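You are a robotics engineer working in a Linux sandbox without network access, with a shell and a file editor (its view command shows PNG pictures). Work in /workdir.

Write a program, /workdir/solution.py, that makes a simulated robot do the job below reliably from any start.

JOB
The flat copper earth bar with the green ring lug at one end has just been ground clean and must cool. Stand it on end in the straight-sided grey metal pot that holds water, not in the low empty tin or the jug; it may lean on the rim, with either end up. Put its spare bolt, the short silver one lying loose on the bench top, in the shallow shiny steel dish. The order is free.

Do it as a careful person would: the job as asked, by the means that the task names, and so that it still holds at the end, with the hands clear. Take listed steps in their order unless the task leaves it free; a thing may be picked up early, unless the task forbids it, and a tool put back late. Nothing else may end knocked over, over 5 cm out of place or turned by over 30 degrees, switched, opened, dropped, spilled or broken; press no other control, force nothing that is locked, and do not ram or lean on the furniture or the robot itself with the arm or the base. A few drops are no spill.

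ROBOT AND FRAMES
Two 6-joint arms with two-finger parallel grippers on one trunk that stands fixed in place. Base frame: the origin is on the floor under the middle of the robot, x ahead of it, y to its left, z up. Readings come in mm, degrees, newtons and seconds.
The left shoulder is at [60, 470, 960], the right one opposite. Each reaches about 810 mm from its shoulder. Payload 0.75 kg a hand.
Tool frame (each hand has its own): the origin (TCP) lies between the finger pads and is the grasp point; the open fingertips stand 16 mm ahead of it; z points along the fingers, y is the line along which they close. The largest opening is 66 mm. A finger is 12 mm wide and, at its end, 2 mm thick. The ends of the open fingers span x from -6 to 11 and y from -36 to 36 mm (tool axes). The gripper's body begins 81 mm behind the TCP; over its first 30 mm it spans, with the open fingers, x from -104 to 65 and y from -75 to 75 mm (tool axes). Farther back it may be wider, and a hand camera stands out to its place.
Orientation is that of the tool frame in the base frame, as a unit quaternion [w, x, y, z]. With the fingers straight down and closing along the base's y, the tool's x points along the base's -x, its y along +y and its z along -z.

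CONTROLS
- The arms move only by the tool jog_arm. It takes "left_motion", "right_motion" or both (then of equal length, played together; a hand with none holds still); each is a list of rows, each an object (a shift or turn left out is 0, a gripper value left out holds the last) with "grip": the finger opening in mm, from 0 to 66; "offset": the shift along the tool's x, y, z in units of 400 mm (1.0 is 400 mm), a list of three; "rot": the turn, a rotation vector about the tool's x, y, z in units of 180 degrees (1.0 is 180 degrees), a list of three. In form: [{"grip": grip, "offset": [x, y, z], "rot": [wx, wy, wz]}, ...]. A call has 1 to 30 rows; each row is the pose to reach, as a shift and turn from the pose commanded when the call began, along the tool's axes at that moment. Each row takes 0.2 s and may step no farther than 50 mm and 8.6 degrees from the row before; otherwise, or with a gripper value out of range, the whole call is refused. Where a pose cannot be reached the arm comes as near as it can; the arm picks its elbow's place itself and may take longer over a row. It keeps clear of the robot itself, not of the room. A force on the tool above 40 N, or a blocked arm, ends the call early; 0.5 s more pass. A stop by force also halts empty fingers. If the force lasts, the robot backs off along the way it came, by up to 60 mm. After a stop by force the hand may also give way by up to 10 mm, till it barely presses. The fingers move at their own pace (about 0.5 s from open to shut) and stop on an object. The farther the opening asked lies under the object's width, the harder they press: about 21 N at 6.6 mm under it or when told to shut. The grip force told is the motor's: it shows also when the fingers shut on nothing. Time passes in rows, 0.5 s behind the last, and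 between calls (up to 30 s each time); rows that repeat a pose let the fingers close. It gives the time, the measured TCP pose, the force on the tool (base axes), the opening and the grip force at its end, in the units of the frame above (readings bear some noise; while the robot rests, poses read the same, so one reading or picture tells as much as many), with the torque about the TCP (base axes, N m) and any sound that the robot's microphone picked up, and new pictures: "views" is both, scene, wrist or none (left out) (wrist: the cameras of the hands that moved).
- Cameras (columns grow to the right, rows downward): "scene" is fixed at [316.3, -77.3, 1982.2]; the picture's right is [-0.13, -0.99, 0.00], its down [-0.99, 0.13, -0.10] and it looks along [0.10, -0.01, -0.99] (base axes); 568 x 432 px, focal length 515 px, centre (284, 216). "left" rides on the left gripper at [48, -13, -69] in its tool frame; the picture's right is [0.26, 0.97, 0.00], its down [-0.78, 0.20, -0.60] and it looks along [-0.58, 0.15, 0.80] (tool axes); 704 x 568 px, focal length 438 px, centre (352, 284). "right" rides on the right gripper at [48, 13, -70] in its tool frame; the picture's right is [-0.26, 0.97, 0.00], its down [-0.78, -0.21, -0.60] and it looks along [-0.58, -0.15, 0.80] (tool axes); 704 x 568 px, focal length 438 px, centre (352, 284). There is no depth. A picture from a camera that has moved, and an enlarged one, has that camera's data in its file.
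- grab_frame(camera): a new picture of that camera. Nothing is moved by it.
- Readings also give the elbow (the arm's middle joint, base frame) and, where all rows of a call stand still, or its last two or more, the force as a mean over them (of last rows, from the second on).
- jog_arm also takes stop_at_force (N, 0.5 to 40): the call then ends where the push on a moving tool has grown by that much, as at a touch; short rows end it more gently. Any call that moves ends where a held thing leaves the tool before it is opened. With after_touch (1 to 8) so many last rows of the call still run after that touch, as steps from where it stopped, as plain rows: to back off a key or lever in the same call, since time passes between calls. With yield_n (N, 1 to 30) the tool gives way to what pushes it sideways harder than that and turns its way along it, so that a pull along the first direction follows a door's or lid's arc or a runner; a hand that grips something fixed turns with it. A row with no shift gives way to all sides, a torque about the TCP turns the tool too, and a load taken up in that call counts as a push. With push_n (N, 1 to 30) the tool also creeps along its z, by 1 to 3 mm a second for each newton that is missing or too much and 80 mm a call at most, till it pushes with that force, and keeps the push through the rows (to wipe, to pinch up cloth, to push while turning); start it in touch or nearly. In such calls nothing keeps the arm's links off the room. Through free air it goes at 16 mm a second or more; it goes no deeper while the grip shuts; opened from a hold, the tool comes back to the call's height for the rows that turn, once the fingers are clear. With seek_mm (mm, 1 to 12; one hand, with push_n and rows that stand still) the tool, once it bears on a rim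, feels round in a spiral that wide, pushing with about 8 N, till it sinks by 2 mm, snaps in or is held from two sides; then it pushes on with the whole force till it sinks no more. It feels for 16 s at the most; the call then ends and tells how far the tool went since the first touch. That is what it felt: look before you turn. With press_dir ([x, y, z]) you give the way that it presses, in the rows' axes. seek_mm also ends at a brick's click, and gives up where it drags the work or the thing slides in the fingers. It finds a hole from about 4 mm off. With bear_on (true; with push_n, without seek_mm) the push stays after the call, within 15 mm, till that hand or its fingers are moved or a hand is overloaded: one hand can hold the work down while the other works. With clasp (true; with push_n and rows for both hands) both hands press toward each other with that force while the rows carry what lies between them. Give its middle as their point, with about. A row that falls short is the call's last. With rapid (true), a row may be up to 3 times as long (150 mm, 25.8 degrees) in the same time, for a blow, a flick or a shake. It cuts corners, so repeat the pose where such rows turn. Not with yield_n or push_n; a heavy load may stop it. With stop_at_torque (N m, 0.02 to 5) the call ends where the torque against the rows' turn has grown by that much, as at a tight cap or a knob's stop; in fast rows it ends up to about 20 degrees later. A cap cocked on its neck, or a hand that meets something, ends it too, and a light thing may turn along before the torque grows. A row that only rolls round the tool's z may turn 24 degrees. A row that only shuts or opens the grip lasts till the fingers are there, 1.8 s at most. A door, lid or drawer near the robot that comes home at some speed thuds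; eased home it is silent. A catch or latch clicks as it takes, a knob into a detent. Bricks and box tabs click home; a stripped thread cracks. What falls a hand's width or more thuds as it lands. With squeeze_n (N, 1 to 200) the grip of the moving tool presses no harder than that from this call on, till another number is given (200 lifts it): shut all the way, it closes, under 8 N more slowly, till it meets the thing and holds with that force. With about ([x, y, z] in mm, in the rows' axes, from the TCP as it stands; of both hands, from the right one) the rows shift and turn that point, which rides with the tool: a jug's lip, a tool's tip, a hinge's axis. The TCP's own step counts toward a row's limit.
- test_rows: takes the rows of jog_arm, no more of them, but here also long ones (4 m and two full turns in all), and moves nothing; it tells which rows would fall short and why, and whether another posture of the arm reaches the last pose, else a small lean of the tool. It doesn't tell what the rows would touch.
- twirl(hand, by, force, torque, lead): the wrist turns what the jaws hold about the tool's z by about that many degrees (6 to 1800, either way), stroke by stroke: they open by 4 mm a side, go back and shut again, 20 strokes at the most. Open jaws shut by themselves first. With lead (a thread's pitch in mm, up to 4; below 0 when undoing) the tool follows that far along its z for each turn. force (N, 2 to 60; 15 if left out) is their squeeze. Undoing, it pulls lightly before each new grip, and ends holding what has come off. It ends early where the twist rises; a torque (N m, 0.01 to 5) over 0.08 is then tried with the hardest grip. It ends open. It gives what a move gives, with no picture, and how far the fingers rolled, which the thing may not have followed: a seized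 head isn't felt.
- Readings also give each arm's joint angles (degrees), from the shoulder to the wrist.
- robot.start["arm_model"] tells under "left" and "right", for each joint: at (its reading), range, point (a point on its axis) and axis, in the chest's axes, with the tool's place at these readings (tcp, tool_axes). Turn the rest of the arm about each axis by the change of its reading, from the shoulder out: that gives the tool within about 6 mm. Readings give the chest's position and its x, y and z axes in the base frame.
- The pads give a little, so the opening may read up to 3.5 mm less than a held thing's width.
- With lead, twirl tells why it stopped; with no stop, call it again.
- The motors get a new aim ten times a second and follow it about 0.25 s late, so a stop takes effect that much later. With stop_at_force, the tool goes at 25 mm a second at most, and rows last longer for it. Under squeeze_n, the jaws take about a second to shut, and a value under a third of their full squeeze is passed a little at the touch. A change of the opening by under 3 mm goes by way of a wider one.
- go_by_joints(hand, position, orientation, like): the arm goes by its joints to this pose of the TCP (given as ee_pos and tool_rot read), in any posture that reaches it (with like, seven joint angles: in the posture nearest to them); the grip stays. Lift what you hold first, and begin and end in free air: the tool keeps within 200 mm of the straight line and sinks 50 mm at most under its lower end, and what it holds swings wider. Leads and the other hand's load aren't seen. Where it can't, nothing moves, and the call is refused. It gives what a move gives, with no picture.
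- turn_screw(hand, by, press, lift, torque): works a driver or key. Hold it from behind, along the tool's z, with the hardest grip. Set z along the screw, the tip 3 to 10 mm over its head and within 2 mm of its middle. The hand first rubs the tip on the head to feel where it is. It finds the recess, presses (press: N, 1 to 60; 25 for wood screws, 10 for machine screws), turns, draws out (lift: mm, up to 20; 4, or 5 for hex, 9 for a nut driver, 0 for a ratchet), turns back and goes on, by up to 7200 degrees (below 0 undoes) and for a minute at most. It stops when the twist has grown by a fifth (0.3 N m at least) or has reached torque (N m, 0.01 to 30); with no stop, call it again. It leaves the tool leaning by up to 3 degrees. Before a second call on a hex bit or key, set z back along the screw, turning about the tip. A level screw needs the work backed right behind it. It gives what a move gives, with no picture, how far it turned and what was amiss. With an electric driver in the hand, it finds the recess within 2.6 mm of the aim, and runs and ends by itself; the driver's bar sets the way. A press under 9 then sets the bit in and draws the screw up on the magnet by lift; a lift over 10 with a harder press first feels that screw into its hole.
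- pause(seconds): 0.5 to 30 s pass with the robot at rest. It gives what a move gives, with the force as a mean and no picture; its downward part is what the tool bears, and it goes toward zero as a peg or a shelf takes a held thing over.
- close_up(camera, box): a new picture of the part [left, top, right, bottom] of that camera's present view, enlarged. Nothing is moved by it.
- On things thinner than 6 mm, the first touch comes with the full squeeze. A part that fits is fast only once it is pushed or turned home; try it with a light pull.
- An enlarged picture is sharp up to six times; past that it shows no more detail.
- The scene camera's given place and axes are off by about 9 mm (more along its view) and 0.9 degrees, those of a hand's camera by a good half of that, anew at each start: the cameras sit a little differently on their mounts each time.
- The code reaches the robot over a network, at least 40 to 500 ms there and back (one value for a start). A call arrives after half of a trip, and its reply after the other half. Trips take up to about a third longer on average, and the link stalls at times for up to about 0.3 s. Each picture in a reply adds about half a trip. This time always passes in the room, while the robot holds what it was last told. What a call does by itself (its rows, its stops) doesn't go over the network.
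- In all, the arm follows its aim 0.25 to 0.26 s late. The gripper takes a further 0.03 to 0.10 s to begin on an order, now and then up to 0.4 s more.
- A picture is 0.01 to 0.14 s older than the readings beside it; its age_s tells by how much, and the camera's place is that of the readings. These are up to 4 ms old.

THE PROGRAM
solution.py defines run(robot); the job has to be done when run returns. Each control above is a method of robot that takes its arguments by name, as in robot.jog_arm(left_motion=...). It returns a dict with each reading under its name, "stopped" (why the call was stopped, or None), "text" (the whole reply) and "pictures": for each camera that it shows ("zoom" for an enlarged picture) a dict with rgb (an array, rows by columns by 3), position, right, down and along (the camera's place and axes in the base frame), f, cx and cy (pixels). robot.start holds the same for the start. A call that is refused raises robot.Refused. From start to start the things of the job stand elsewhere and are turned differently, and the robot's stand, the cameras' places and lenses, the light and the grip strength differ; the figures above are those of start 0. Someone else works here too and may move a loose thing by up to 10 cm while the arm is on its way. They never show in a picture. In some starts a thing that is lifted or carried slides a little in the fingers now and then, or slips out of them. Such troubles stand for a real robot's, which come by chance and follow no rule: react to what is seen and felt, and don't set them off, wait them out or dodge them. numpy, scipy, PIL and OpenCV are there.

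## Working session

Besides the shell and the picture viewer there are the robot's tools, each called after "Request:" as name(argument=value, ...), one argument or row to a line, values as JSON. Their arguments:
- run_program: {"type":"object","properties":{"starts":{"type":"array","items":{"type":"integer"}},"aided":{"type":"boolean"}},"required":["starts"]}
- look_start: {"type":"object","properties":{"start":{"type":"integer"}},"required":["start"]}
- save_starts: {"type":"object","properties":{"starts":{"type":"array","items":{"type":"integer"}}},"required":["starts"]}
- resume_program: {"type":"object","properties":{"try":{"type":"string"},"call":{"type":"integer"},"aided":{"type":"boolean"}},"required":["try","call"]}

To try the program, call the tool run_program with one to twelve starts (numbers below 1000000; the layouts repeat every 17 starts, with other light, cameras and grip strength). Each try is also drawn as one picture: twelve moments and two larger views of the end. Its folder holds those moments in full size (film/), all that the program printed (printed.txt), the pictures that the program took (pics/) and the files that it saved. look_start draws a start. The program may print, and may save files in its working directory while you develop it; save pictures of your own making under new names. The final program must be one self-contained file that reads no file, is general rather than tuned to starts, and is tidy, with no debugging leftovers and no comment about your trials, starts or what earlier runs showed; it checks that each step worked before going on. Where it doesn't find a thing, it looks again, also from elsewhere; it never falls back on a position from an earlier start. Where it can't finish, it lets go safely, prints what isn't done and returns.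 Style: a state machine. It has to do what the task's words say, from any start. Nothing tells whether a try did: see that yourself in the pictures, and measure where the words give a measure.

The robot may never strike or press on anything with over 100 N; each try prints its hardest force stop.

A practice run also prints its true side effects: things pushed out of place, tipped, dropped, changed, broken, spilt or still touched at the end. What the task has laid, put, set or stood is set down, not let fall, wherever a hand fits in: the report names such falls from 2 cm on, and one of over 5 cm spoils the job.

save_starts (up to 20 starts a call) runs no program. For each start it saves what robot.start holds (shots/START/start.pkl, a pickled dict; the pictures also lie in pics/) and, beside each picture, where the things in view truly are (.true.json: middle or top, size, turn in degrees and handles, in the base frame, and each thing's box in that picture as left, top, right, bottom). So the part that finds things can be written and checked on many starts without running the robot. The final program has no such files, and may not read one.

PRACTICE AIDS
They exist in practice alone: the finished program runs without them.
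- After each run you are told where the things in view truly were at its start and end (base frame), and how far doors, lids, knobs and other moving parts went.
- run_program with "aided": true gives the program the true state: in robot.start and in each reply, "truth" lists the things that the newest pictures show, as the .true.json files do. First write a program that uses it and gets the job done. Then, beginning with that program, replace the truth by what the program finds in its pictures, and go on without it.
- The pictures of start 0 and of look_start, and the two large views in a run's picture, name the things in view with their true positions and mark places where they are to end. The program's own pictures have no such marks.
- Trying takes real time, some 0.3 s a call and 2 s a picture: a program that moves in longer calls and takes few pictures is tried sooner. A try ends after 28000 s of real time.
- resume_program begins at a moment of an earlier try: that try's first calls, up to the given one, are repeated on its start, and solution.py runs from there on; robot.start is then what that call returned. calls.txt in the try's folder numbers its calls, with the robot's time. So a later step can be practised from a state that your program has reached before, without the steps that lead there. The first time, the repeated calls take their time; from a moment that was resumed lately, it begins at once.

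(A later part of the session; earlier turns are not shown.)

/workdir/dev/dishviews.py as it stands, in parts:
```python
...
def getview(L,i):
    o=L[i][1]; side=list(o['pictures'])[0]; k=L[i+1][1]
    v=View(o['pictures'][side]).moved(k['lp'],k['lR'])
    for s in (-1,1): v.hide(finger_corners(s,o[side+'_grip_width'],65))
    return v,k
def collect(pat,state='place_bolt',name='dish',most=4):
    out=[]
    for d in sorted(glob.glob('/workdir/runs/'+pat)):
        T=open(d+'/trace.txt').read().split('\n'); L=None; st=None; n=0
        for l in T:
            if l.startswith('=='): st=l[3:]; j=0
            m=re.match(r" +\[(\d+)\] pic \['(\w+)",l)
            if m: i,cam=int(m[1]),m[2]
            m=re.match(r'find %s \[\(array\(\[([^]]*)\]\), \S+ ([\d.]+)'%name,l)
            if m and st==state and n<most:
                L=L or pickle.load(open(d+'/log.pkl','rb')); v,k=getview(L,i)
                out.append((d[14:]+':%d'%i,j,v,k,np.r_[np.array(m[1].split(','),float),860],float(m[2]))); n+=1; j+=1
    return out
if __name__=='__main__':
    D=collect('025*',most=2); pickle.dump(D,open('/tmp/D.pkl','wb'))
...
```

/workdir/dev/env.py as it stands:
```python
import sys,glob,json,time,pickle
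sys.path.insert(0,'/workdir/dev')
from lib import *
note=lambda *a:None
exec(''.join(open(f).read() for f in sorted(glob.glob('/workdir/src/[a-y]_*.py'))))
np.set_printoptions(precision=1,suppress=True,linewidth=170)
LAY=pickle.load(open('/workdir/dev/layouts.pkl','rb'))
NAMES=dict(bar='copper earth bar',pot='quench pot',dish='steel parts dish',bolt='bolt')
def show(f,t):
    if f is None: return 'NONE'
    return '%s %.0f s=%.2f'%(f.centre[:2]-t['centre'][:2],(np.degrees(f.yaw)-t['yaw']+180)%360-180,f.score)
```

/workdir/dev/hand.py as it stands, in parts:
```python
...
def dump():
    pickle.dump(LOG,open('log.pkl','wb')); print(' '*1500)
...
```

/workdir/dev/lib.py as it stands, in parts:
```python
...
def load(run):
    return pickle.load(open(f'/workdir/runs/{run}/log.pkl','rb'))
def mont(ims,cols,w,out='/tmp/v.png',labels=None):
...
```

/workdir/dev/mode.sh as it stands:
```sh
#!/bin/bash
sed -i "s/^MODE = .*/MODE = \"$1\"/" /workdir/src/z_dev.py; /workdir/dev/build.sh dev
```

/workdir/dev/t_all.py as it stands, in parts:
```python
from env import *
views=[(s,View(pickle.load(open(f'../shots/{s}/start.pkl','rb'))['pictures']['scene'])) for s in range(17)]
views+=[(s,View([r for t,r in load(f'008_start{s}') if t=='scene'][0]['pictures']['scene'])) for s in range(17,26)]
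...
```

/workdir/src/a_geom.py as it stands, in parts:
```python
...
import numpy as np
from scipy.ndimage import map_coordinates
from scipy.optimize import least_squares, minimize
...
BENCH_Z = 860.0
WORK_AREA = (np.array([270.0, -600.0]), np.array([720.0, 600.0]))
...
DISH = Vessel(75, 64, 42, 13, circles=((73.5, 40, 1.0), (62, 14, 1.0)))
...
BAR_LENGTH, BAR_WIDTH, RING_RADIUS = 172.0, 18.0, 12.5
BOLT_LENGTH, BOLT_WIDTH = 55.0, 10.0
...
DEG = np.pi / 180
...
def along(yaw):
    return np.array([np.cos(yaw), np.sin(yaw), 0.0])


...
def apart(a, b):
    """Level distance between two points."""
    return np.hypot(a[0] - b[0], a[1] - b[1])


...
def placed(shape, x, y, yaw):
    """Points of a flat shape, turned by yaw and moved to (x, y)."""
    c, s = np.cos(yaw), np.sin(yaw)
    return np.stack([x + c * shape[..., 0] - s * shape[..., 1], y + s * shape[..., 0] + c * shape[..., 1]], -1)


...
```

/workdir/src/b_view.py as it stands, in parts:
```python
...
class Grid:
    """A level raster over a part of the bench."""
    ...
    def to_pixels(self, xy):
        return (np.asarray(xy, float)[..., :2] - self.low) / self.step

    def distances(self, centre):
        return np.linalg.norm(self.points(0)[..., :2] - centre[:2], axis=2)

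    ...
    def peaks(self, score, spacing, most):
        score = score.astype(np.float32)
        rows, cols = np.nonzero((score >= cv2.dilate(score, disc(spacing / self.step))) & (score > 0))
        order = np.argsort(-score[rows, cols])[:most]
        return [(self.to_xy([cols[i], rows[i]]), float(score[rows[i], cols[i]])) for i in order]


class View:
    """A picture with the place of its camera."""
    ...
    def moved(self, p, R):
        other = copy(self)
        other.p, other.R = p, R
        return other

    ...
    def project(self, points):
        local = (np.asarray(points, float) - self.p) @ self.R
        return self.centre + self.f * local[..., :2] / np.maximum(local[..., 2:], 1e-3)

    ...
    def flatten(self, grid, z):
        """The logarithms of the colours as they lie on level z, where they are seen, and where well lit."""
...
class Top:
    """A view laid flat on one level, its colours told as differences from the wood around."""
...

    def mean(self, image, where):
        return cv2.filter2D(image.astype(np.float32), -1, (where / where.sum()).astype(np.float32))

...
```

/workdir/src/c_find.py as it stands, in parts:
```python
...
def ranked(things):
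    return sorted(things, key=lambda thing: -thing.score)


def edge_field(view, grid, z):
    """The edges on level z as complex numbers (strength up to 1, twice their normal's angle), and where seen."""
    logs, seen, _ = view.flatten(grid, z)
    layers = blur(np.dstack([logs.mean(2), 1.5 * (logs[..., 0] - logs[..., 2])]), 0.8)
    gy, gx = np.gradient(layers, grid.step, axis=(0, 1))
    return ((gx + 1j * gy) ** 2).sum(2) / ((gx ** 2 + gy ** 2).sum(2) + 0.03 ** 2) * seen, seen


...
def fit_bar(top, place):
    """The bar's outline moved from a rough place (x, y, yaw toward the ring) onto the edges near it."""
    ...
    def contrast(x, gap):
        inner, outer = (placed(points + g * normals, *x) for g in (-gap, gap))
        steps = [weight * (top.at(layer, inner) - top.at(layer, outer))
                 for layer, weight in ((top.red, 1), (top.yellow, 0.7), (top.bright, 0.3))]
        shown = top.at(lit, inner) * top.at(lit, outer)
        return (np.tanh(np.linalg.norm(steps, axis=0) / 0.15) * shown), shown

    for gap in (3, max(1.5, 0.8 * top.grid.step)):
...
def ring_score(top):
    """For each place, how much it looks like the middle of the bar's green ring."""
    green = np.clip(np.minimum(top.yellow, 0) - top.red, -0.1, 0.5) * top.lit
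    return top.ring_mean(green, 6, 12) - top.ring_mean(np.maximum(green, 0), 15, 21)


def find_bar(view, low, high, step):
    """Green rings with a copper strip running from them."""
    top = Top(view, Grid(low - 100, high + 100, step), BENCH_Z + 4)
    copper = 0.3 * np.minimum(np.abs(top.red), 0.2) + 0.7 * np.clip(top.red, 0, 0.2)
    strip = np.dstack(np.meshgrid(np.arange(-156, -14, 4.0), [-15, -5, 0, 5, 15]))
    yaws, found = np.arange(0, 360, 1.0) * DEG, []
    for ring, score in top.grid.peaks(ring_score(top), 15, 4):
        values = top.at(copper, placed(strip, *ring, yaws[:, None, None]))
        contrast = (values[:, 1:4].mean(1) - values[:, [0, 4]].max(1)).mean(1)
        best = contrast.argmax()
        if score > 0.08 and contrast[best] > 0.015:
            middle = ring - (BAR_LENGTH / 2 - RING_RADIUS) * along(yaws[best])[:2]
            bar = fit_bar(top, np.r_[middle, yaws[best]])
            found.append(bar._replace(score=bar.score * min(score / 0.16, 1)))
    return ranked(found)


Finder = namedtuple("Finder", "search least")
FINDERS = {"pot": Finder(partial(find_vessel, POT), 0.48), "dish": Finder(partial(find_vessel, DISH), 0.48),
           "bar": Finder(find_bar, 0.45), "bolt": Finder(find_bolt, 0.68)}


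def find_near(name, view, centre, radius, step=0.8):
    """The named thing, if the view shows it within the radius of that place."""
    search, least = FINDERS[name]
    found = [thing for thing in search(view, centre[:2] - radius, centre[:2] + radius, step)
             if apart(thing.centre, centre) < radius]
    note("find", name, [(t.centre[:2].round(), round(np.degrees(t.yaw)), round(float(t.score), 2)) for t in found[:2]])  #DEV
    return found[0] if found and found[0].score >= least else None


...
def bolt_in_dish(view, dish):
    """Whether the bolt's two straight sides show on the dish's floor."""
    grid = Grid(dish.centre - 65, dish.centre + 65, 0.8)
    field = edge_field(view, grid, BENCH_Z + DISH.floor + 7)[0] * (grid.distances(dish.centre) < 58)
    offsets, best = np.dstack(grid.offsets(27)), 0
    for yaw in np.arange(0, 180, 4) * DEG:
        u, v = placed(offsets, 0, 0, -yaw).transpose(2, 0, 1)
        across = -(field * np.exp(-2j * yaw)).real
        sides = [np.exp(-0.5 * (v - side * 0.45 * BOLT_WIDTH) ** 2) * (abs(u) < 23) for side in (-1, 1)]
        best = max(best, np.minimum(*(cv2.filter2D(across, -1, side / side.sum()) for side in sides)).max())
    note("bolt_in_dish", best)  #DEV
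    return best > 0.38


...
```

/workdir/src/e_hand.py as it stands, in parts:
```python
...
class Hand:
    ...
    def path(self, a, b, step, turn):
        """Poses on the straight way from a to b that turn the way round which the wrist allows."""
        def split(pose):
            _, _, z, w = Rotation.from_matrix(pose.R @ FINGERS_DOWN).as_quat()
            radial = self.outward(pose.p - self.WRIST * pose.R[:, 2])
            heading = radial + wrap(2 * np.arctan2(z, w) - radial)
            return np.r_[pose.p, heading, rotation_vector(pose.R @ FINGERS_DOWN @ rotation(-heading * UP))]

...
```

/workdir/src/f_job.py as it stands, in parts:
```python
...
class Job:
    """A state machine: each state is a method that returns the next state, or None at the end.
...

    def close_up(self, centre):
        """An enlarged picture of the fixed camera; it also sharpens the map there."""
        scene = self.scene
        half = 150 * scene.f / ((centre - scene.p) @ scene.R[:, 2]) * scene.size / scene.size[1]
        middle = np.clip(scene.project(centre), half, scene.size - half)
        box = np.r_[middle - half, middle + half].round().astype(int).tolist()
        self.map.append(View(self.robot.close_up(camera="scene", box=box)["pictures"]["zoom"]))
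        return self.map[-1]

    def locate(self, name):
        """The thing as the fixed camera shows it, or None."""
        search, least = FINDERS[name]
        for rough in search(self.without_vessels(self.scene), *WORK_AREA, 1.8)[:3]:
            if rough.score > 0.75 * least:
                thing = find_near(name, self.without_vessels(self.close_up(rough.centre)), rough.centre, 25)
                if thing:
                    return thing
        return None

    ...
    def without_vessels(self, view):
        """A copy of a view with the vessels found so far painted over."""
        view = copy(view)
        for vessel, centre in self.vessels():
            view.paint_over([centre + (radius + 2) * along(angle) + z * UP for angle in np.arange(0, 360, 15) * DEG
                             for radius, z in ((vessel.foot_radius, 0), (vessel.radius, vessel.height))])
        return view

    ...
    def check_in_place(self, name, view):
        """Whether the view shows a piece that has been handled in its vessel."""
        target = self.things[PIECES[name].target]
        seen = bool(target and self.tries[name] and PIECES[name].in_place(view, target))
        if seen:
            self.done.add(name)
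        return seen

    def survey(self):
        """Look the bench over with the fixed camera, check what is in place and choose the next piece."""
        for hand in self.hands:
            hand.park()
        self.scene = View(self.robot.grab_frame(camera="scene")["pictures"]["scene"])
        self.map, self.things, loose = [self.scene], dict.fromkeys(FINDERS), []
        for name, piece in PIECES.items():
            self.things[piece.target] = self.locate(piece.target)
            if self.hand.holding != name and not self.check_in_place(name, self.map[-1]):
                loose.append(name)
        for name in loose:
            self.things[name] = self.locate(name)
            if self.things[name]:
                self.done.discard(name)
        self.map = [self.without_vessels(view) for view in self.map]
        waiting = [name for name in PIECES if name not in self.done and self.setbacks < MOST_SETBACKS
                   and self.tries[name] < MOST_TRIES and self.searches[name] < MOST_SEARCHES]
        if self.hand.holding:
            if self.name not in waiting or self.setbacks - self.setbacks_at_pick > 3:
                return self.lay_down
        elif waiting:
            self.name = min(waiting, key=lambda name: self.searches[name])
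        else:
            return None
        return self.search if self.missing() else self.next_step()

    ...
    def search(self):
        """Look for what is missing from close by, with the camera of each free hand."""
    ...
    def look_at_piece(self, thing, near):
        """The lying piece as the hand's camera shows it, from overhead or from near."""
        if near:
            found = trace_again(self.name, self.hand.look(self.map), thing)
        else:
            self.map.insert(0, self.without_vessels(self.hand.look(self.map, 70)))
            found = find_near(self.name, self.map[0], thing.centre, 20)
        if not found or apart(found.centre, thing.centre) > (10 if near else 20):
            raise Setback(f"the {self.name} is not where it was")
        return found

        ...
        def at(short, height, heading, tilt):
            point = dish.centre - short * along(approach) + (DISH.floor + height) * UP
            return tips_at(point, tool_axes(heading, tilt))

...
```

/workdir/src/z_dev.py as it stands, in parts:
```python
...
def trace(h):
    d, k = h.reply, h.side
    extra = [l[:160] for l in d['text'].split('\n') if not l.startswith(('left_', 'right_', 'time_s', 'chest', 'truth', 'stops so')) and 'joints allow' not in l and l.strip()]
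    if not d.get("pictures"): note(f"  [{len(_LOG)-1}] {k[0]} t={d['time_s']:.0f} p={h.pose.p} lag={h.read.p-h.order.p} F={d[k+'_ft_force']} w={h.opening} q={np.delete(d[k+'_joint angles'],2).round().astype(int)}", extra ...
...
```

View /tmp/v.png

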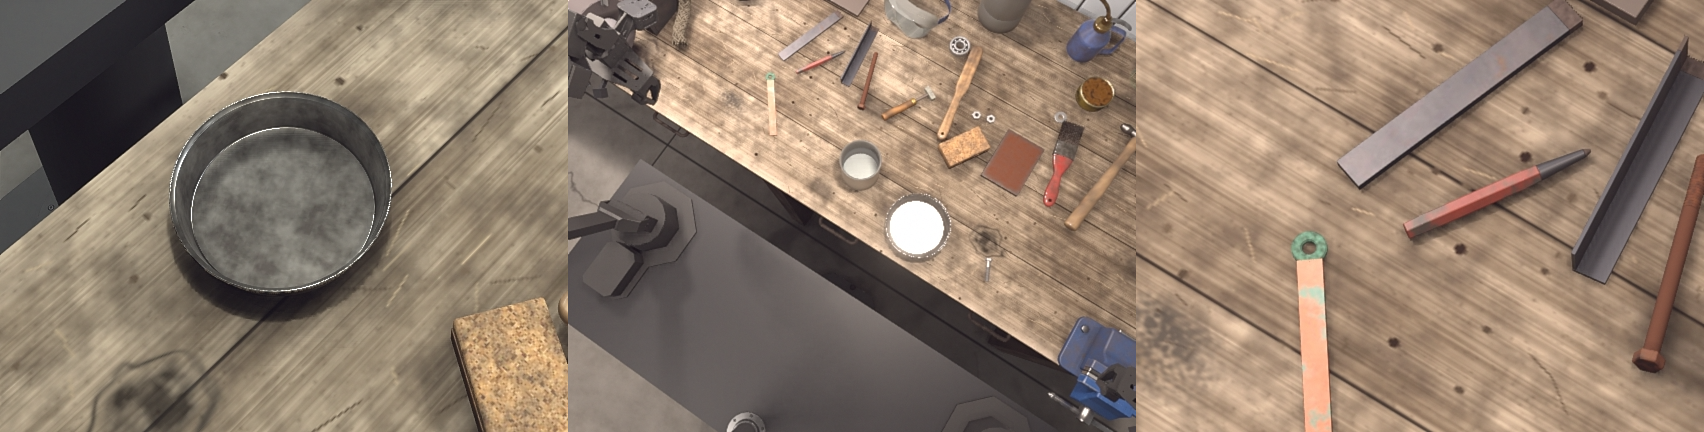

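```bash
cd /workdir; python3 - <<'E'
p='src/c_find.py'; s=open(p).read()
old=s[s.index("def find_bar("):s.index("Finder = namedtuple")]
new='''def find_bar(view, low, high, step):
    """Green rings with a copper strip running from them."""
    top = Top(view, Grid(low - 100, high + 100, step), BENCH_Z + 4)
    copper = 0.3 * np.minimum(np.abs(top.red), 0.12) + 0.7 * np.clip(top.red, 0, 0.12)
    strip = np.dstack(np.meshgrid(np.arange(-156, -14, 4.0), [-15, -5, 0, 5, 15]))
    yaws, found = np.arange(0, 360, 1.0) * DEG, []
    for ring, score in top.grid.peaks(ring_score(top), 15, 4):
        values = top.at(copper, placed(strip, *ring, yaws[:, None, None]))
        contrast = (values[:, 1:4].mean(1) - values[:, [0, 4]].max(1)).mean(1)
        for yaw in yaws[(contrast >= maximum_filter1d(contrast, 31, mode="wrap")) & (contrast > 0.01) & (score > 0.08)]:
            bar = fit_bar(top, np.r_[ring - (BAR_LENGTH / 2 - RING_RADIUS) * along(yaw)[:2], yaw])
            found.append(bar._replace(score=bar.score * min(score / 0.16, 1)))
    return ranked(found)


'''
s=s.replace(old,new)
open(p,'w').write(s)
p='src/a_geom.py'; s=open(p).read()
s=s.replace("from scipy.ndimage import map_coordinates","from scipy.ndimage import map_coordinates, maximum_filter1d")
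open(p,'w').write(s)
E
cat > dev/t_scene.py <<'E'
import sys; sys.path.insert(0,'/workdir/dev')
from dishviews import *
from multiprocessing import Pool
def evaluate(a):
    s,v,Z=a; out=[]
    j=Job.__new__(Job); j.things=dict.fromkeys(FINDERS)
    for name in ('dish','pot','bolt','bar'):
        F=FINDERS[name].search(j.without_vessels(v),*WORK_AREA,1.8)
        T=LAY[s%17][NAMES[name]]['centre']
        t=[f for f in F if apart(f.centre,T)<40]; o=[f for f in F if apart(f.centre,T)>=40]
        z=9
        if t and Z:
            c=t[0].centre; w=min(Z,key=lambda z:np.linalg.norm(z.project(c)-z.size/2))
            if np.linalg.norm(w.project(c)-w.size/2)<150:
                z=[f for f in FINDERS[name].search(j.without_vessels(w),c[:2]-25,c[:2]+25,0.8) if apart(f.centre,c)<25]; z=z[0].score if z else 0
        j.things[name]=t[0] if t else None
        out.append((name,round(float(t[0].score),2) if t else 0, round(float(o[0].score),2) if o else 0,round(float(z),2),s, tuple(o[0].centre[:2].round().astype(int).tolist()) if o else None))
    return out
def one(d):
    s=int(d.split('start')[1])
    L=pickle.load(open(d+'/log.pkl','rb'))
    return evaluate((s,View([o for t,o in L if t=='grab_frame'][0]['pictures']['scene']),[View(o['pictures']['zoom']) for t,o in L if t=='close_up'][:4]))
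def shot(d):
    return evaluate((int(d.split('/')[-1]),View(pickle.load(open(d+'/start.pkl','rb'))['pictures']['scene']),[]))
def report(R):
    for k in ('dish','pot','bolt','bar'):
        r=[x[1:] for x in R if x[0]==k]
        print(k,len(r),'true',[(x[0],x[3]) for x in sorted(r,key=lambda x:x[0])[:6]],'\n false',[(x[1],x[3],x[4]) for x in sorted(r,key=lambda x:-x[1])[:4]],'\n margin',[(round(x[0]-x[1],2),x[3]) for x in sorted(r,key=lambda x:x[0]-x[1])[:4]],'\n zoom',[(x[2],x[3]) for x in sorted(r,key=lambda x:x[2])[:6]])
if __name__=='__main__':
    D={int(d.split('start')[1]):d for d in sorted(glob.glob('/workdir/runs/01[258]*')+glob.glob('/workdir/runs/02[5-7]*')+glob.glob('/workdir/runs/03[3-9]*')+glob.glob('/workdir/runs/0[4-9]*')) if glob.glob(d+'/log.pkl')}
    report(sum(Pool(2).map(one,list(D.values())),[]))
E
time python3 dev/t_scene.py
```

```text
dish 49 true [(0.48, 82), (0.49, 35), (0.51, 42), (0.51, 56), (0.53, 55), (0.56, 51)] 
 false [(0.37, 49, (420, -589)), (0.34, 39, (400, -596)), (0.32, 71, (413, -554)), (0.3, 69, (461, -488))] 
 margin [(0.25, 35), (0.26, 56), (0.27, 39), (0.27, 82)] 
 zoom [(0.58, 41), (0.58, 56), (0.59, 52), (0.61, 35), (0.62, 51), (0.63, 55)]
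pot 49 true [(0.46, 41), (0.54, 56), (0.55, 61), (0.57, 45), (0.59, 67), (0.6, 35)] 
 false [(0.41, 40, (696, 573)), (0.41, 71, (402, -516)), (0.39, 57, (696, 562)), (0.37, 78, (703, 582))] 
 margin [(0.22, 45), (0.22, 71), (0.23, 78), (0.24, 41)] 
 zoom [(0.68, 41), (0.69, 35), (0.7, 78), (0.71, 61), (0.71, 82), (0.72, 49)]
bolt 49 true [(0.59, 37), (0.68, 54), (0.7, 35), (0.71, 76), (0.74, 60), (0.74, 82)] 
 false [(0.57, 57, (631, -652)), (0.54, 82, (768, -112)), (0.5, 63, (720, -78)), (0.5, 72, (480, 255))] 
 margin [(0.2, 82), (0.22, 76), (0.22, 57), (0.28, 44)] 
 zoom [(0.89, 59), (0.89, 76), (0.9, 41), (0.92, 42), (0.92, 60), (0.92, 70)]
bar 49 true [(0, 82), (0.5, 40), (0.54, 50), (0.55, 37), (0.55, 68), (0.56, 38)] 
 false [(0.62, 80, (452, 217)), (0.53, 65, (609, 389)), (0.49, 48, (614, 393)), (0.47, 82, (618, 372))] 
 margin [(-0.47, 82), (0.0, 80), (0.17, 48), (0.18, 65)] 
 zoom [(0.79, 37), (0.79, 66), (0.79, 75), (0.79, 68), (0.8, 35), (0.81, 2)]
real	1m48.280s
user	2m37.699s
sys	0m23.944s
```

```bash
cd /workdir/dev; cat > /tmp/x.py <<'E'
import sys; sys.path.insert(0,'/workdir/dev')
from dishviews import *
ims=[]
for run in ('033_start82','033_start80','015_start40','015_start50'):
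    L=load(run); s=int(run[-2:]); v=View([o for t,o in L if t=='grab_frame'][0]['pictures']['scene'])
    c=np.array(LAY[s%17][NAMES['bar']]['centre'],float)
    top=Top(v,Grid(WORK_AREA[0]-100,WORK_AREA[1]+100,1.8),864)
    a,b=top.grid.to_pixels([c[:2]-130,c[:2]+130]).astype(int)
    cut=lambda im:im[a[1]:b[1],a[0]:b[0]]
    ims+=[cut(np.exp(v.flatten(top.grid,864)[0])-10),cut(128+top.red*600),cut(128+top.yellow*600),cut(128+top.bright*300)]
    print(run,c,[(t.centre[:2].round(),round(np.degrees(t.yaw)),round(float(t.score),2)) for t in find_bar(v,*WORK_AREA,1.8)])
mont(ims,8,200)
E
python3 /tmp/x.py
```

```text
033_start82 [473. 393. 862.] [(array([618., 372.]), 141, 0.47)]
033_start80 [406. 261. 862.] [(array([389., 255.]), 30, 0.62), (array([454., 364.]), 270, 0.61), (array([452., 217.]), 90, 0.57)]
015_start40 [418. 309. 862.] [(array([419., 318.]), 256, 0.5)]
015_start50 [429. 309. 862.] [(array([438., 326.]), 128, 0.54)]
```

View /tmp/v.png

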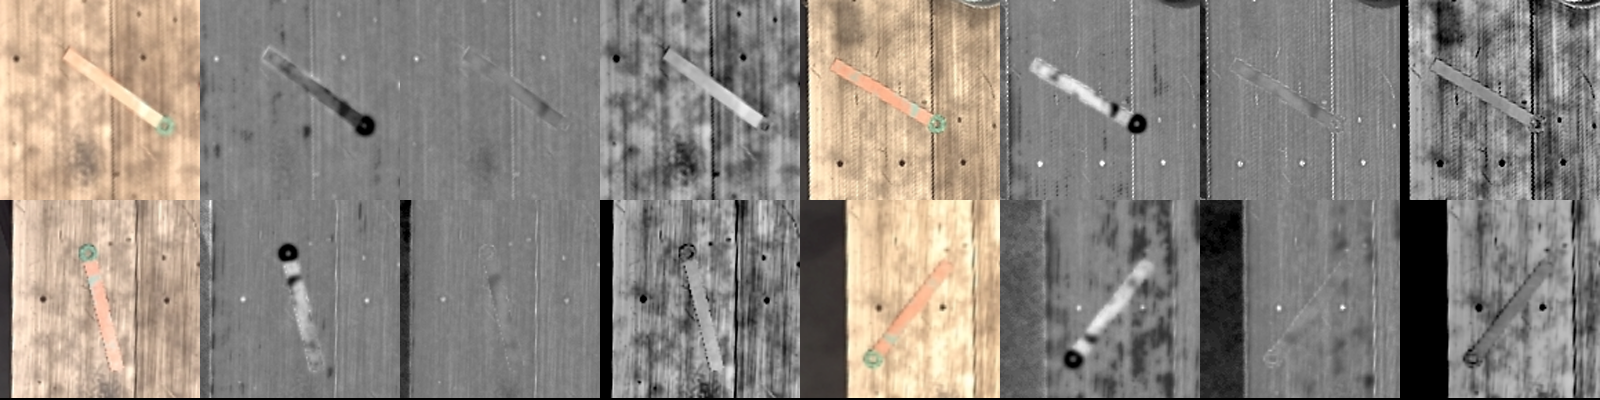

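```bash
cd /workdir; python3 - <<'E'
p='src/c_find.py'; s=open(p).read()
old=s[s.index("def find_bar("):s.index("Finder = namedtuple")]
new='''def find_bar(view, low, high, step):
    """Green rings with a strip running from them that differs from the wood on both its sides."""
    top = Top(view, Grid(low - 100, high + 100, step), BENCH_Z + 4)
    strip = np.dstack(np.meshgrid(np.arange(-156, -14, 4.0), [-14, -6, -3, 0, 3, 6, 14]))
    yaws, found = np.arange(0, 360, 1.0) * DEG, []
    for ring, score in top.grid.peaks(ring_score(top), 15, 4):
        colours = top.colours_at(placed(strip, *ring, yaws[:, None, None]))
        left, inner, right = colours[:, 0], np.median(colours[:, 1:-1], 1), colours[:, -1]
        ridge = np.linalg.norm(inner - (left + right) / 2, axis=2) - np.linalg.norm(left - right, axis=2) / 2
        ridge = np.tanh(ridge / 0.08).mean(1)
        peaks = (ridge >= maximum_filter1d(ridge, 31, mode="wrap")) & (ridge > max(0.6 * ridge.max(), 0.15))
        find_bar.dbg.append((ring, score, np.degrees(yaws[peaks]), ridge[peaks]))  #DEV
        for yaw in yaws[peaks & (score > 0.08)]:
            bar = fit_bar(top, np.r_[ring - (BAR_LENGTH / 2 - RING_RADIUS) * along(yaw)[:2], yaw])
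            found.append(bar._replace(score=bar.score * min(score / 0.16, 1)))
    return ranked(found)


find_bar.dbg = []  #DEV
'''
s=s.replace(old,new)
s=s.replace('''        steps = [weight * (top.at(layer, inner) - top.at(layer, outer))
                 for layer, weight in ((top.red, 1), (top.yellow, 0.7), (top.bright, 0.3))]
        shown = top.at(lit, inner) * top.at(lit, outer)
        return (np.tanh(np.linalg.norm(steps, axis=0) / 0.15) * shown), shown
''','''        shown = top.at(lit, inner) * top.at(lit, outer)
        return np.tanh(np.linalg.norm(top.colours_at(inner) - top.colours_at(outer), axis=1) / 0.15) * shown, shown
''')
open(p,'w').write(s)
p='src/b_view.py'; s=open(p).read()
s=s.replace('''    def mean(self, image, where):''','''    def colours_at(self, xy):
        return np.stack([self.at(self.red, xy), 0.7 * self.at(self.yellow, xy), 0.3 * self.at(self.bright, xy)], -1)

    def mean(self, image, where):''')
open(p,'w').write(s)
E
cat > /tmp/x.py <<'E'
import sys; sys.path.insert(0,'/workdir/dev')
from dishviews import *
np.set_printoptions(precision=2)
for run in ('033_start82','033_start80','015_start40','015_start50','015_start48','026_start65','033_start68','012_start37'):
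    L=load(run); s=int(run[-2:]); v=View([o for t,o in L if t=='grab_frame'][0]['pictures']['scene'])
    find_bar.dbg=[]
    print(run,[(t.centre[:2].round(),round(np.degrees(t.yaw)),round(float(t.score),2)) for t in find_bar(v,*WORK_AREA,1.8)], [(round(d[1],2),d[2],d[3]) for d in find_bar.dbg if d[1]>0.08])
E
python3 /tmp/x.py; python3 dev/t_scene.py | tail -4; cat runs/01[5-9]*/trace.txt runs/0[23]*/trace.txt | awk '/^==/{s=$2} s!="survey" && $1=="find" && $2=="bar"' | sed -E 's/^find [a-z]+ \[\(array\(\[[^]]*\]\), -?[0-9]+, ([0-9.]+)\).*/\1/' | sort -n | uniq -c | head -12 | tr '\n' ';'
```

```text
033_start82 [(array([497., 382.]), 36, 0.62), (array([618., 372.]), 141, 0.47)] [(0.19, array([ 36., 139.]), array([0.7 , 0.48], dtype=float32))]
033_start80 [(array([389., 255.]), 30, 0.62)] [(0.23, array([30.]), array([0.83], dtype=float32))]
015_start40 [(array([419., 318.]), 256, 0.5)] [(0.22, array([255.]), array([0.66], dtype=float32))]
015_start50 [(array([438., 326.]), 128, 0.54)] [(0.17, array([128.]), array([0.77], dtype=float32))]
015_start48 [(array([496., 394.]), 38, 0.66)] [(0.22, array([38.]), array([0.9], dtype=float32))]
026_start65 [(array([492., 394.]), 37, 0.71)] [(0.25, array([36.]), array([0.88], dtype=float32))]
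033_start68 [(array([465., 266.]), 261, 0.57)] [(0.25, array([260.]), array([0.82], dtype=float32))]
012_start37 [(array([492., 361.]), 280, 0.55)] [(0.22, array([280.]), array([0.8], dtype=float32))]
bar 49 true [(0.5, 40), (0.54, 50), (0.55, 37), (0.55, 68), (0.56, 38), (0.58, 39)] 
 false [(0.47, 82, (618, 372)), (0, 2, None), (0, 34, None), (0, 35, None)] 
 margin [(0.15, 82), (0.5, 40), (0.54, 50), (0.55, 37)] 
 zoom [(0.74, 75), (0.79, 37), (0.79, 66), (0.79, 68), (0.8, 35), (0.81, 2)]
     49 find bar [];      1 0.48;      1 0.57;      1 0.69;      2 0.71;      2 0.72;      1 0.73;      1 0.74;      2 0.75;      1 0.76;      3 0.77;      5 0.78;
```

```bash
cd /workdir; grep -E "^find bar .*, 0\.(4|5|6)[0-9]?\)" runs/01[5-9]*/trace.txt runs/0[23]*/trace.txt | grep -v start82 | cut -c1-120; grep -h "^again" runs/033*/trace.txt | awk '{print $NF}' | sort -n | uniq -c | head -14 | tr '\n' ';'; cat > dev/t_bd.py <<'E'
import sys; sys.path.insert(0,'/workdir/dev')
from dishviews import *
from multiprocessing import Pool
def gather(d):
    T=open(d+'/trace.txt').read().split('\n'); L=pickle.load(open(d+'/log.pkl','rb')); out=[]; st=None; n={0:0,1:0}; prev=''
    for l in T:
        if l.startswith('=='): st=l[3:]
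        m=re.match(r" +\[(\d+)\] pic \['(\w+)",l)
        if m: i,cam=int(m[1]),m[2]
        m=re.match(r'find dish \[\(array\(\[([^]]*)\]',l)
        if m and st=='survey': c=np.r_[np.array(m[1].split(','),float),860]
        if (m and st=='survey') or (l.startswith('bolt_in_dish') and cam!='zoom'):
            tr=[t for t in L[i][1].get('truth',[]) if t['name']=='bolt']
            if not tr and cam!='zoom': continue
            full=bool(tr) and apart(tr[0]['centre'],c)<75 and tr[0]['centre'][2]<900
            if cam=='zoom':
                if n[full]>=1: continue
                n[full]+=1; v=View(L[i][1]['pictures']['zoom'])
            else:
                v,k=getview(L,i); v=v.moved(k['p'],k['R'])
            out.append((d[14:]+':%d'%i,cam=='zoom',full,v,c))
    return out
if __name__=='__main__':
    D=sum(Pool(2).map(gather,[d for d in sorted(glob.glob('/workdir/runs/01[58]*')+glob.glob('/workdir/runs/02[5-9]*')+glob.glob('/workdir/runs/03[3-9]*')) if glob.glob(d+'/log.pkl')]),[])
    pickle.dump(D,open('/tmp/BD.pkl','wb')); print(len(D))
E
python3 dev/t_bd.py; cat > /tmp/x.py <<'E'
import sys; sys.path.insert(0,'/workdir/dev')
from dishviews import *
D=pickle.load(open('/tmp/BD.pkl','rb'))
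def sc(view,c,rad):
    grid = Grid(c - 65, c + 65, 0.8)
    field = edge_field(view, grid, BENCH_Z + DISH.floor + 7)[0] * (grid.distances(c) < rad)
    offsets, best = np.dstack(grid.offsets(27)), (0,)
    for yaw in np.arange(0, 180, 4) * DEG:
        u, v = placed(offsets, 0, 0, -yaw).transpose(2, 0, 1)
        across = -(field * np.exp(-2j * yaw)).real
        sides = [np.exp(-0.5 * (v - side * 0.45 * BOLT_WIDTH) ** 2) * (abs(u) < 23) for side in (-1, 1)]
        m=np.minimum(*(cv2.filter2D(across, -1, side / side.sum()) for side in sides))
        best = max(best, (round(float(m.max()),2),int(grid.distances(c).ravel()[m.argmax()])))
    return best
for rad in (58,52):
    R=[(z,f,sc(v,c,rad),tag) for tag,z,f,v,c in D]
    print(rad)
    print(' empty',sorted([r[2:] for r in R if not r[1]])[::-1][:5])
    for z in (1,0): print(' full',z,sorted([r[2:] for r in R if r[1] and r[0]==z])[:5])
E
python3 /tmp/x.py
```

```text
runs/018_start63/trace.txt:find bar [(array([364., 251.]), 33, 0.69)]
runs/028_start47/trace.txt:find bar [(array([528., 344.]), 151, 0.57)]
      1 0.0;      1 0.01;      1 0.02;      1 0.4;      1 0.49;      1 0.53;      1 0.55;      1 0.6;      1 0.66;      1 0.68;      1 0.7;      2 0.73;      1 0.76;      2 0.77;188
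58
 empty [((0.46, 39), '026_start79:61'), ((0.41, 49), '033_start78:4'), ((0.4, 39), '026_start79:158'), ((0.38, 32), '026_start79:164'), ((0.33, 39), '026_start79:55')]
 full 1 [((0.62, 11), '025_start57:52'), ((0.63, 8), '027_start62:144'), ((0.64, 6), '026_start62:430'), ((0.66, 11), '033_start81:124'), ((0.67, 6), '018_start43:60')]
 full 0 [((0.51, 13), '033_start72:49'), ((0.57, 6), '026_start76:48'), ((0.57, 12), '025_start55:49'), ((0.59, 4), '025_start66:78'), ((0.59, 5), '025_start64:47')]
52
 empty [((0.42, 36), '026_start79:61'), ((0.36, 30), '026_start79:164'), ((0.29, 38), '026_start79:158'), ((0.27, 38), '026_start79:55'), ((0.24, 20), '033_start71:4')]
 full 1 [((0.62, 11), '025_start57:52'), ((0.63, 8), '027_start62:144'), ((0.64, 6), '026_start62:430'), ((0.66, 11), '033_start81:124'), ((0.67, 6), '018_start43:60')]
 full 0 [((0.51, 13), '033_start72:49'), ((0.57, 6), '026_start76:48'), ((0.57, 12), '025_start55:49'), ((0.59, 4), '025_start66:78'), ((0.59, 5), '025_start64:47')]
```

```bash
cd /workdir; python3 - <<'E'
p='src/c_find.py'; s=open(p).read()
s=s.replace("        find_bar.dbg.append((ring, score, np.degrees(yaws[peaks]), ridge[peaks]))  #DEV\n","").replace("find_bar.dbg = []  #DEV\n","")
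s=s.replace('Finder(find_bar, 0.45)','Finder(find_bar, 0.62)')
s=s.replace("(grid.distances(dish.centre) < 58)","(grid.distances(dish.centre) < 54)").replace("return best > 0.38","return best > 0.47")
s=s.replace('''def find_near(name, view, centre, radius, step=0.8):
    """The named thing, if the view shows it within the radius of that place."""''','''def find_near(name, view, centre, radius, step=0.8, strictness=1.0):
    """The named thing, if the view shows it within the radius of that place."""''').replace("found[0].score >= least else None","found[0].score >= strictness * least else None")
open(p,'w').write(s)
p='src/f_job.py'; s=open(p).read()
s=s.replace("if rough.score > 0.75 * least:","if rough.score > 0.65 * least:")
s=s.replace("find_near(name, self.map[0], thing.centre, 20)","XX").replace("found = find_near(self.name, self.map[0], thing.centre, 20)","found = find_near(self.name, self.map[0], thing.centre, 20, strictness=0.85)")
s=s.replace('''            if self.hand.holding != name and not self.check_in_place(name, self.map[-1]):
                loose.append(name)
''','''            if self.hand.holding != name and not (self.check_in_place(name, self.map[-1]) and name in self.set_down):
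                loose.append(name)
''')
open(p,'w').write(s)
E
grep -B2 -A1 -E "^again .* 0\.(4|5|6)[0-9]?$" runs/033*/trace.txt | cut -c5-170; echo; awk '/^==/{s=$2} s=="place_bar"||s=="turn_bar"' runs/033_start81/trace.txt | grep -E "^==|find|look|hold|SETBACK|place|pic" | cut -c1-200
```

```text
/033_start71/trace.txt-mount (array([ 2.7, -5.9, -3.4]), np.float32(0.7259851))
/033_start71/trace.txt-look  [11.4 -2.1  0.7] [ 0.7 -1.4 -1.8] (201, 183) pose [487.7 389.7 893.2]
/033_start71/trace.txt:again [0.4 2.2 0. ] -1.97 0.4
/033_start71/trace.txt-SETBACK the bar is not where it was

/033_start72/trace.txt-mount (array([-14.4,  -8. ,  14.8]), np.float32(0.72866356))
/033_start72/trace.txt-look  [-24.9  19.4   1.1] [-1.6  1.   0. ] (125, 116) pose [ 408.2 -240.4  928.9]
/033_start72/trace.txt:again [-1.   0.7  0. ] -3.01 0.66
/033_start72/trace.txt-  [14] r t=28 p=[ 408.1 -242.1  893.1] lag=[0.5 1.4 6.6] F=[2.4, 1.4, 5.6] w=27.9 q=[ 24  18  99  13  60 -92] 

/033_start73/trace.txt-mount (array([0.4, 0. , 7.7]), np.float32(0.7857377))
/033_start73/trace.txt-look  [-10.4   3.8  -1.4] [-2.2  1.   1.2] (206, 194) pose [ 412.1 -242.9  925.9]
/033_start73/trace.txt:again [1.3 0.1 0. ] 0.03 0.6
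/033_start73/trace.txt-  [14] r t=23 p=[ 411.2 -237.1  897. ] lag=[0.5 3.2 7.1] F=[-0.3, 3.5, 6.0] w=28.0 q=[ 39   7 120 -31  28  55] 

/033_start80/trace.txt-mount (array([-0.1, -0.6,  4.2]), np.float32(0.88536215))
/033_start80/trace.txt-look  [-15.3  -5.9   0.4] [0.3 0.1 1.1] (243, 209) pose [351.9 230.5 894.8]
/033_start80/trace.txt:again [1.6 1.  0. ] -0.02 0.68
/033_start80/trace.txt-  [65] l t=84 p=[353.  234.8 884. ] lag=[ 0.6 -3.   7.2] F=[1.2, -2.2, 6.0] w=36.2 q=[ 41  11 111 -11  54  77] 

/033_start82/trace.txt-mount (array([6.2, 0.8, 0.1]), np.float32(0.7544432))
/033_start82/trace.txt-look  [ 24.  -12.6   2.5] [ 0.9 -0.4 -2.9] (172, 128) pose [623.1 371.2 925.5]
/033_start82/trace.txt:again [ 2.  -0.9  0. ] -0.22 0.55
/033_start82/trace.txt-  [59] l t=81 p=[625.7 369.6 894.6] lag=[ 0.7 -0.3  3.5] F=[6.1, 0.3, 6.6] w=35.9 q=[  7  37  67   7  67 -33] 

/033_start82/trace.txt-mount (array([6.5, 1.1, 0. ]), np.float32(0.70287))
/033_start82/trace.txt-look  [ 23.7 -12.5   2.8] [ 0.9 -0.4 -2.9] (147, 123) pose [625.3 369.6 894.4]
/033_start82/trace.txt:again [ 1.5 -1.   0. ] -0.92 0.53
/033_start82/trace.txt-  [62] l t=85 p=[626.2 368.2 882.9] lag=[ 0.1 -1.2  2.6] F=[4.6, 0.5, 6.0] w=35.9 q=[  7  38  68   6  66 -33] 

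/033_start82/trace.txt-mount (array([6.6, 1. , 0.2]), np.float32(0.6012483))
/033_start82/trace.txt-look  [ 23.7 -12.5   2.7] [ 0.8 -0.4 -2.9] (125, 96) pose [626.2 368.1 882.4]
/033_start82/trace.txt:again [ 2.9 -3.3  0. ] 0.92 0.49
/033_start82/trace.txt-SETBACK the bar is not where it was

== turn_bar
  [203] pic ['left'] [(' bar', [529.0, 330.0, 1083.0], 8.0, 34, [1033.0, 1134.0]), ('bolt', [429.0, -75.0, 880.0], 80.0, 120, [866.0, 894.0])]
hold 23.13 [10.4 -0.2  0.3] 4.72 911
look  [-23.1  -2.4  -0.9] [-1.   1.3  4.1] (210, 174) pose [ 453.9  320.2 1127.2]
== place_bar
  [205] pic ['left'] [(' bar', [528.0, 330.0, 1084.0], 8.0, 34, [1033.0, 1134.0]), ('bolt', [429.0, -75.0, 880.0], 80.0, 120, [866.0, 894.0])]
hold 23.17 [10.1 -0.   0.2] 4.66 900
look  [-23.2  -2.5  -1.2] [-1.   1.3  4.1] (212, 176) pose [ 453.4  320.1 1126.9]
place [-150.   16.    5.] 76
  [208] pic ['left'] [(' bar', [470.0, 90.0, 1127.0], -17.0, 28, [1085.0, 1170.0]), ('bolt', [429.0, -75.0, 880.0], 80.0, 120, [866.0, 894.0])]
hold -16.26 [31.  -1.4  0.1] 0.18 21092
look  [-16.1  -2.9  -2.3] [-0.6  1.7  4. ] (201, 186) pose [ 398.5  100.9 1164.8]
find pot [(array([419., -36.]), 0, 0.3)]
SETBACK the pot is not where it was
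== turn_bar
  [217] pic ['left'] [(' bar', [475.0, 427.0, 1086.0], -28.0, 37, [1032.0, 1139.0]), ('bolt', [429.0, -75.0, 880.0], 80.0, 120, [866.0, 894.0])]
hold -13.74 [28.3 -1.2  0.3] -0.07 19080
look  [-27.4  -5.2  -3. ] [-1.4  3.1  3. ] (163, 158) pose [ 401.7  447.1 1132.3]
  [221] pic ['left'] [(' bar', [472.0, 428.0, 1083.0], -27.0, 41, [1025.0, 1141.0]), ('bolt', [429.0, -75.0, 880.0], 80.0, 120, [866.0, 894.0])]
hold -16.03 [25.9 -2.2  0.3] -0.88 21879
look  [-27.6  -5.2  -3.1] [-1.3  3.1  3. ] (162, 159) pose [ 400.9  447.1 1132.6]
  [225] pic ['left'] [(' bar', [469.0, 430.0, 1080.0], -27.0, 46, [1017.0, 1143.0]), ('bolt', [429.0, -75.0, 880.0], 80.0, 120, [866.0, 894.0])]
hold -10.81 [26.3 -1.9  0.2] -0.98 20500
look  [-27.6  -5.3  -3. ] [-1.3  3.1  3. ] (168, 163) pose [ 400.5  446.8 1133.5]
  [229] pic ['left'] [(' bar', [440.0, 443.0, 1063.0], -33.0, 79, [978.0, 1148.0]), ('bolt', [429.0, -75.0, 880.0], 80.0, 120, [866.0, 894.0])]
hold 22.79 [26.3 -2.8  0.7] 0.87 4179
look  [-27.7  -5.3  -3.1] [-1.4  3.1  3. ] (191, 185) pose [ 400.   446.7 1133.7]
== place_bar
  [231] pic ['left'] [(' bar', [440.0, 443.0, 1063.0], -33.0, 79, [978.0, 1148.0]), ('bolt', [429.0, -75.0, 880.0], 80.0, 120, [866.0, 894.0])]
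hold 22.77 [25.6 -3.   0.8] 0.43 4214
look  [-27.8  -5.3  -3.1] [-1.3  3.1  3. ] (191, 185) pose [ 399.8  446.7 1133.7]
place [160.  16.   5.] 61
  [234] pic ['left'] [(' bar', [462.0, 108.0, 1081.0], -59.0, 78, [996.0, 1165.0]), ('bolt', [429.0, -75.0, 880.0], 80.0, 120, [866.0, 894.0])]
hold 28.6 [26.3 -5.5  0.8] 2.12 2163
look  [-17.7  -3.   -4. ] [1.2 3.3 3.2] (152, 131) pose [ 434.6  118.6 1154.1]
find pot [(array([442.,  73.]), 0, 0.67)]
  [237] pic ['left'] [(' bar', [463.0, 88.0, 1022.0], -66.0, 77, [938.0, 1106.0]), ('bolt', [429.0, -75.0, 880.0], 80.0, 120, [866.0, 894.0])]
hold 29.61 [23.7 -5.5  0.9] 1.84 1737
look  [-17.8  -3.   -4.1] [1.2 3.4 2.8] (140, 123) pose [ 437.2  101.  1097.2]
find pot [(array([440.,  72.]), 0, 0.75)]
  [240] pic ['left'] [(' bar', [449.0, 106.0, 963.0], -72.0, 83, [878.0, 1049.0]), ('bolt', [429.0, -75.0, 880.0], 80.0, 120, [866.0, 894.0])]
hold 30.74 [23.7 -5.7  0.4] 2.11 1697
look  [-19.4  -3.9  -3.6] [1.6 3.1 2.9] (113, 108) pose [ 425.7  111.  1041.6]
find pot [(array([440.,  70.]), 0, 0.77)]
  [254] pic ['left'] [(' bar', [453.0, 109.0, 949.0], -63.0, 80, [864.0, 1034.0]), ('bolt', [429.0, -75.0, 880.0], 80.0, 120, [866.0, 894.0])]
  [257] pic ['left'] [(' bar', [450.0, 112.0, 948.0], -61.0, 77, [863.0, 1032.0]), ('bolt', [429.0, -75.0, 880.0], 80.0, 120, [866.0, 894.0])]
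look  [-19.7  -3.3  -3.6] [1.2 3.2 3. ] (131, 125) pose [ 411.6  147.8 1110.5]
```

```bash
cd /workdir && wc -l src/*.py && cat src/d_held.py
```

```text
   90 src/a_geom.py
  279 src/b_view.py
  194 src/c_find.py
   59 src/d_held.py
  240 src/e_hand.py
  358 src/f_job.py
   70 src/z_dev.py
 1290 total
# ---------------------------------------------------------------- the bar in the hand and in the pot

BAR_INSET = 35.0
STRIP_CORNERS = np.array(list(product((-2, 2), (-BAR_WIDTH / 2, BAR_WIDTH / 2), (0, BAR_LENGTH - 22))))
RING_CORNERS = np.array([[x, RING_RADIUS * np.sin(a), BAR_LENGTH - RING_RADIUS * (1 + np.cos(a))]
                         for x in (-2, 2) for a in np.arange(0, 360, 30) * DEG])


class Hold(namedtuple("Hold", "bend stub x y skew")):
    """The bar in the tool frame: it passes the fingertips at (x, y), bent from z toward -x, `stub` from its end."""

    def points(self, on_bar):
        """Points given as (along the bar's thickness, along its width, from its plain end)."""
        c, s = np.cos(self.bend), np.sin(self.bend)
        axes = np.array([[c, 0, s], [0, 1, 0], [-s, self.skew, c]])
        return (np.asarray(on_bar) - [0, 0, self.stub]) @ axes + [self.x, self.y, 14]

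    @property
    def foot(self):
        return self.points([0, 0, BAR_LENGTH])


def bar_colours(view):
    """How much each pixel looks like copper, and like the green of the ring (each from 0 to 1)."""
    tint = tints(np.log(blur(view.rgb, 1.0).astype(np.float32) + 10))
    red, yellow = np.moveaxis(tint - wood_tint(tint[::5, ::5][view.lit[::5, ::5] > 0]), -1, 0)
    copper = np.clip((red - 0.7 * np.maximum(yellow, 0) - 0.02) / 0.08, 0, 1)
    green = np.clip((1.2 * np.minimum(yellow, 0) - red - 0.04) / 0.1, 0, 1)
    return copper, green


def sum_under(view, image, corners):
    """The sum of an image over the pixels that a convex body covers."""
    hull = cv2.convexHull(np.clip(view.project(corners), -2000, 2000).astype(np.float32))[:, 0]
    low = np.clip(hull.min(0), 0, view.size - 1).astype(int)
    high = np.clip(hull.max(0) + 2, low + 1, view.size).astype(int)
    part = image[low[1]:high[1], low[0]:high[0]]
    mask = cv2.fillConvexPoly(np.zeros(part.shape, np.uint8), (16 * (hull - low)).astype(np.int32), 255, cv2.LINE_AA, 4)
    return float(np.einsum("ij,ij", part, mask.astype(np.float32))) / 255


def find_hold(view):
    """How the bar lies in the fingers, from a hand camera's view in the tool frame; None if it is not there."""
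    copper, green = bar_colours(view)
    strip = np.maximum(copper, 0.5 * green) * 1.6 - 0.6 * (view.rgb.min(2) < 235)
    strip, ring = np.minimum(strip, 1).astype(np.float32), 6 * green - 0.1
    usual, spread = np.array([0, BAR_INSET, 5, 0, 0]), np.array([np.inf, 15, 4, 2, 2 * DEG])

    def score(x):
        hold = Hold(*x)
        return (sum_under(view, strip, hold.points(STRIP_CORNERS)) + sum_under(view, ring, hold.points(RING_CORNERS))
                - 40 * (((x - usual) / spread) ** 2).sum())

    starts = sorted(map(np.array, product(np.arange(-40, 70, 2.5) * DEG, range(10, 50, 6), (1, 5, 9), [0], [0])), key=score)
    x, value = max((climb(score, x, [2 * DEG, 3, 1.5, 1, DEG]) for x in starts[-6:]), key=lambda pair: pair[1])
    note("hold", np.degrees(x[0]), x[1:4], np.degrees(x[4]), round(value))  #DEV
    return Hold(*x) if value > 500 else None
```

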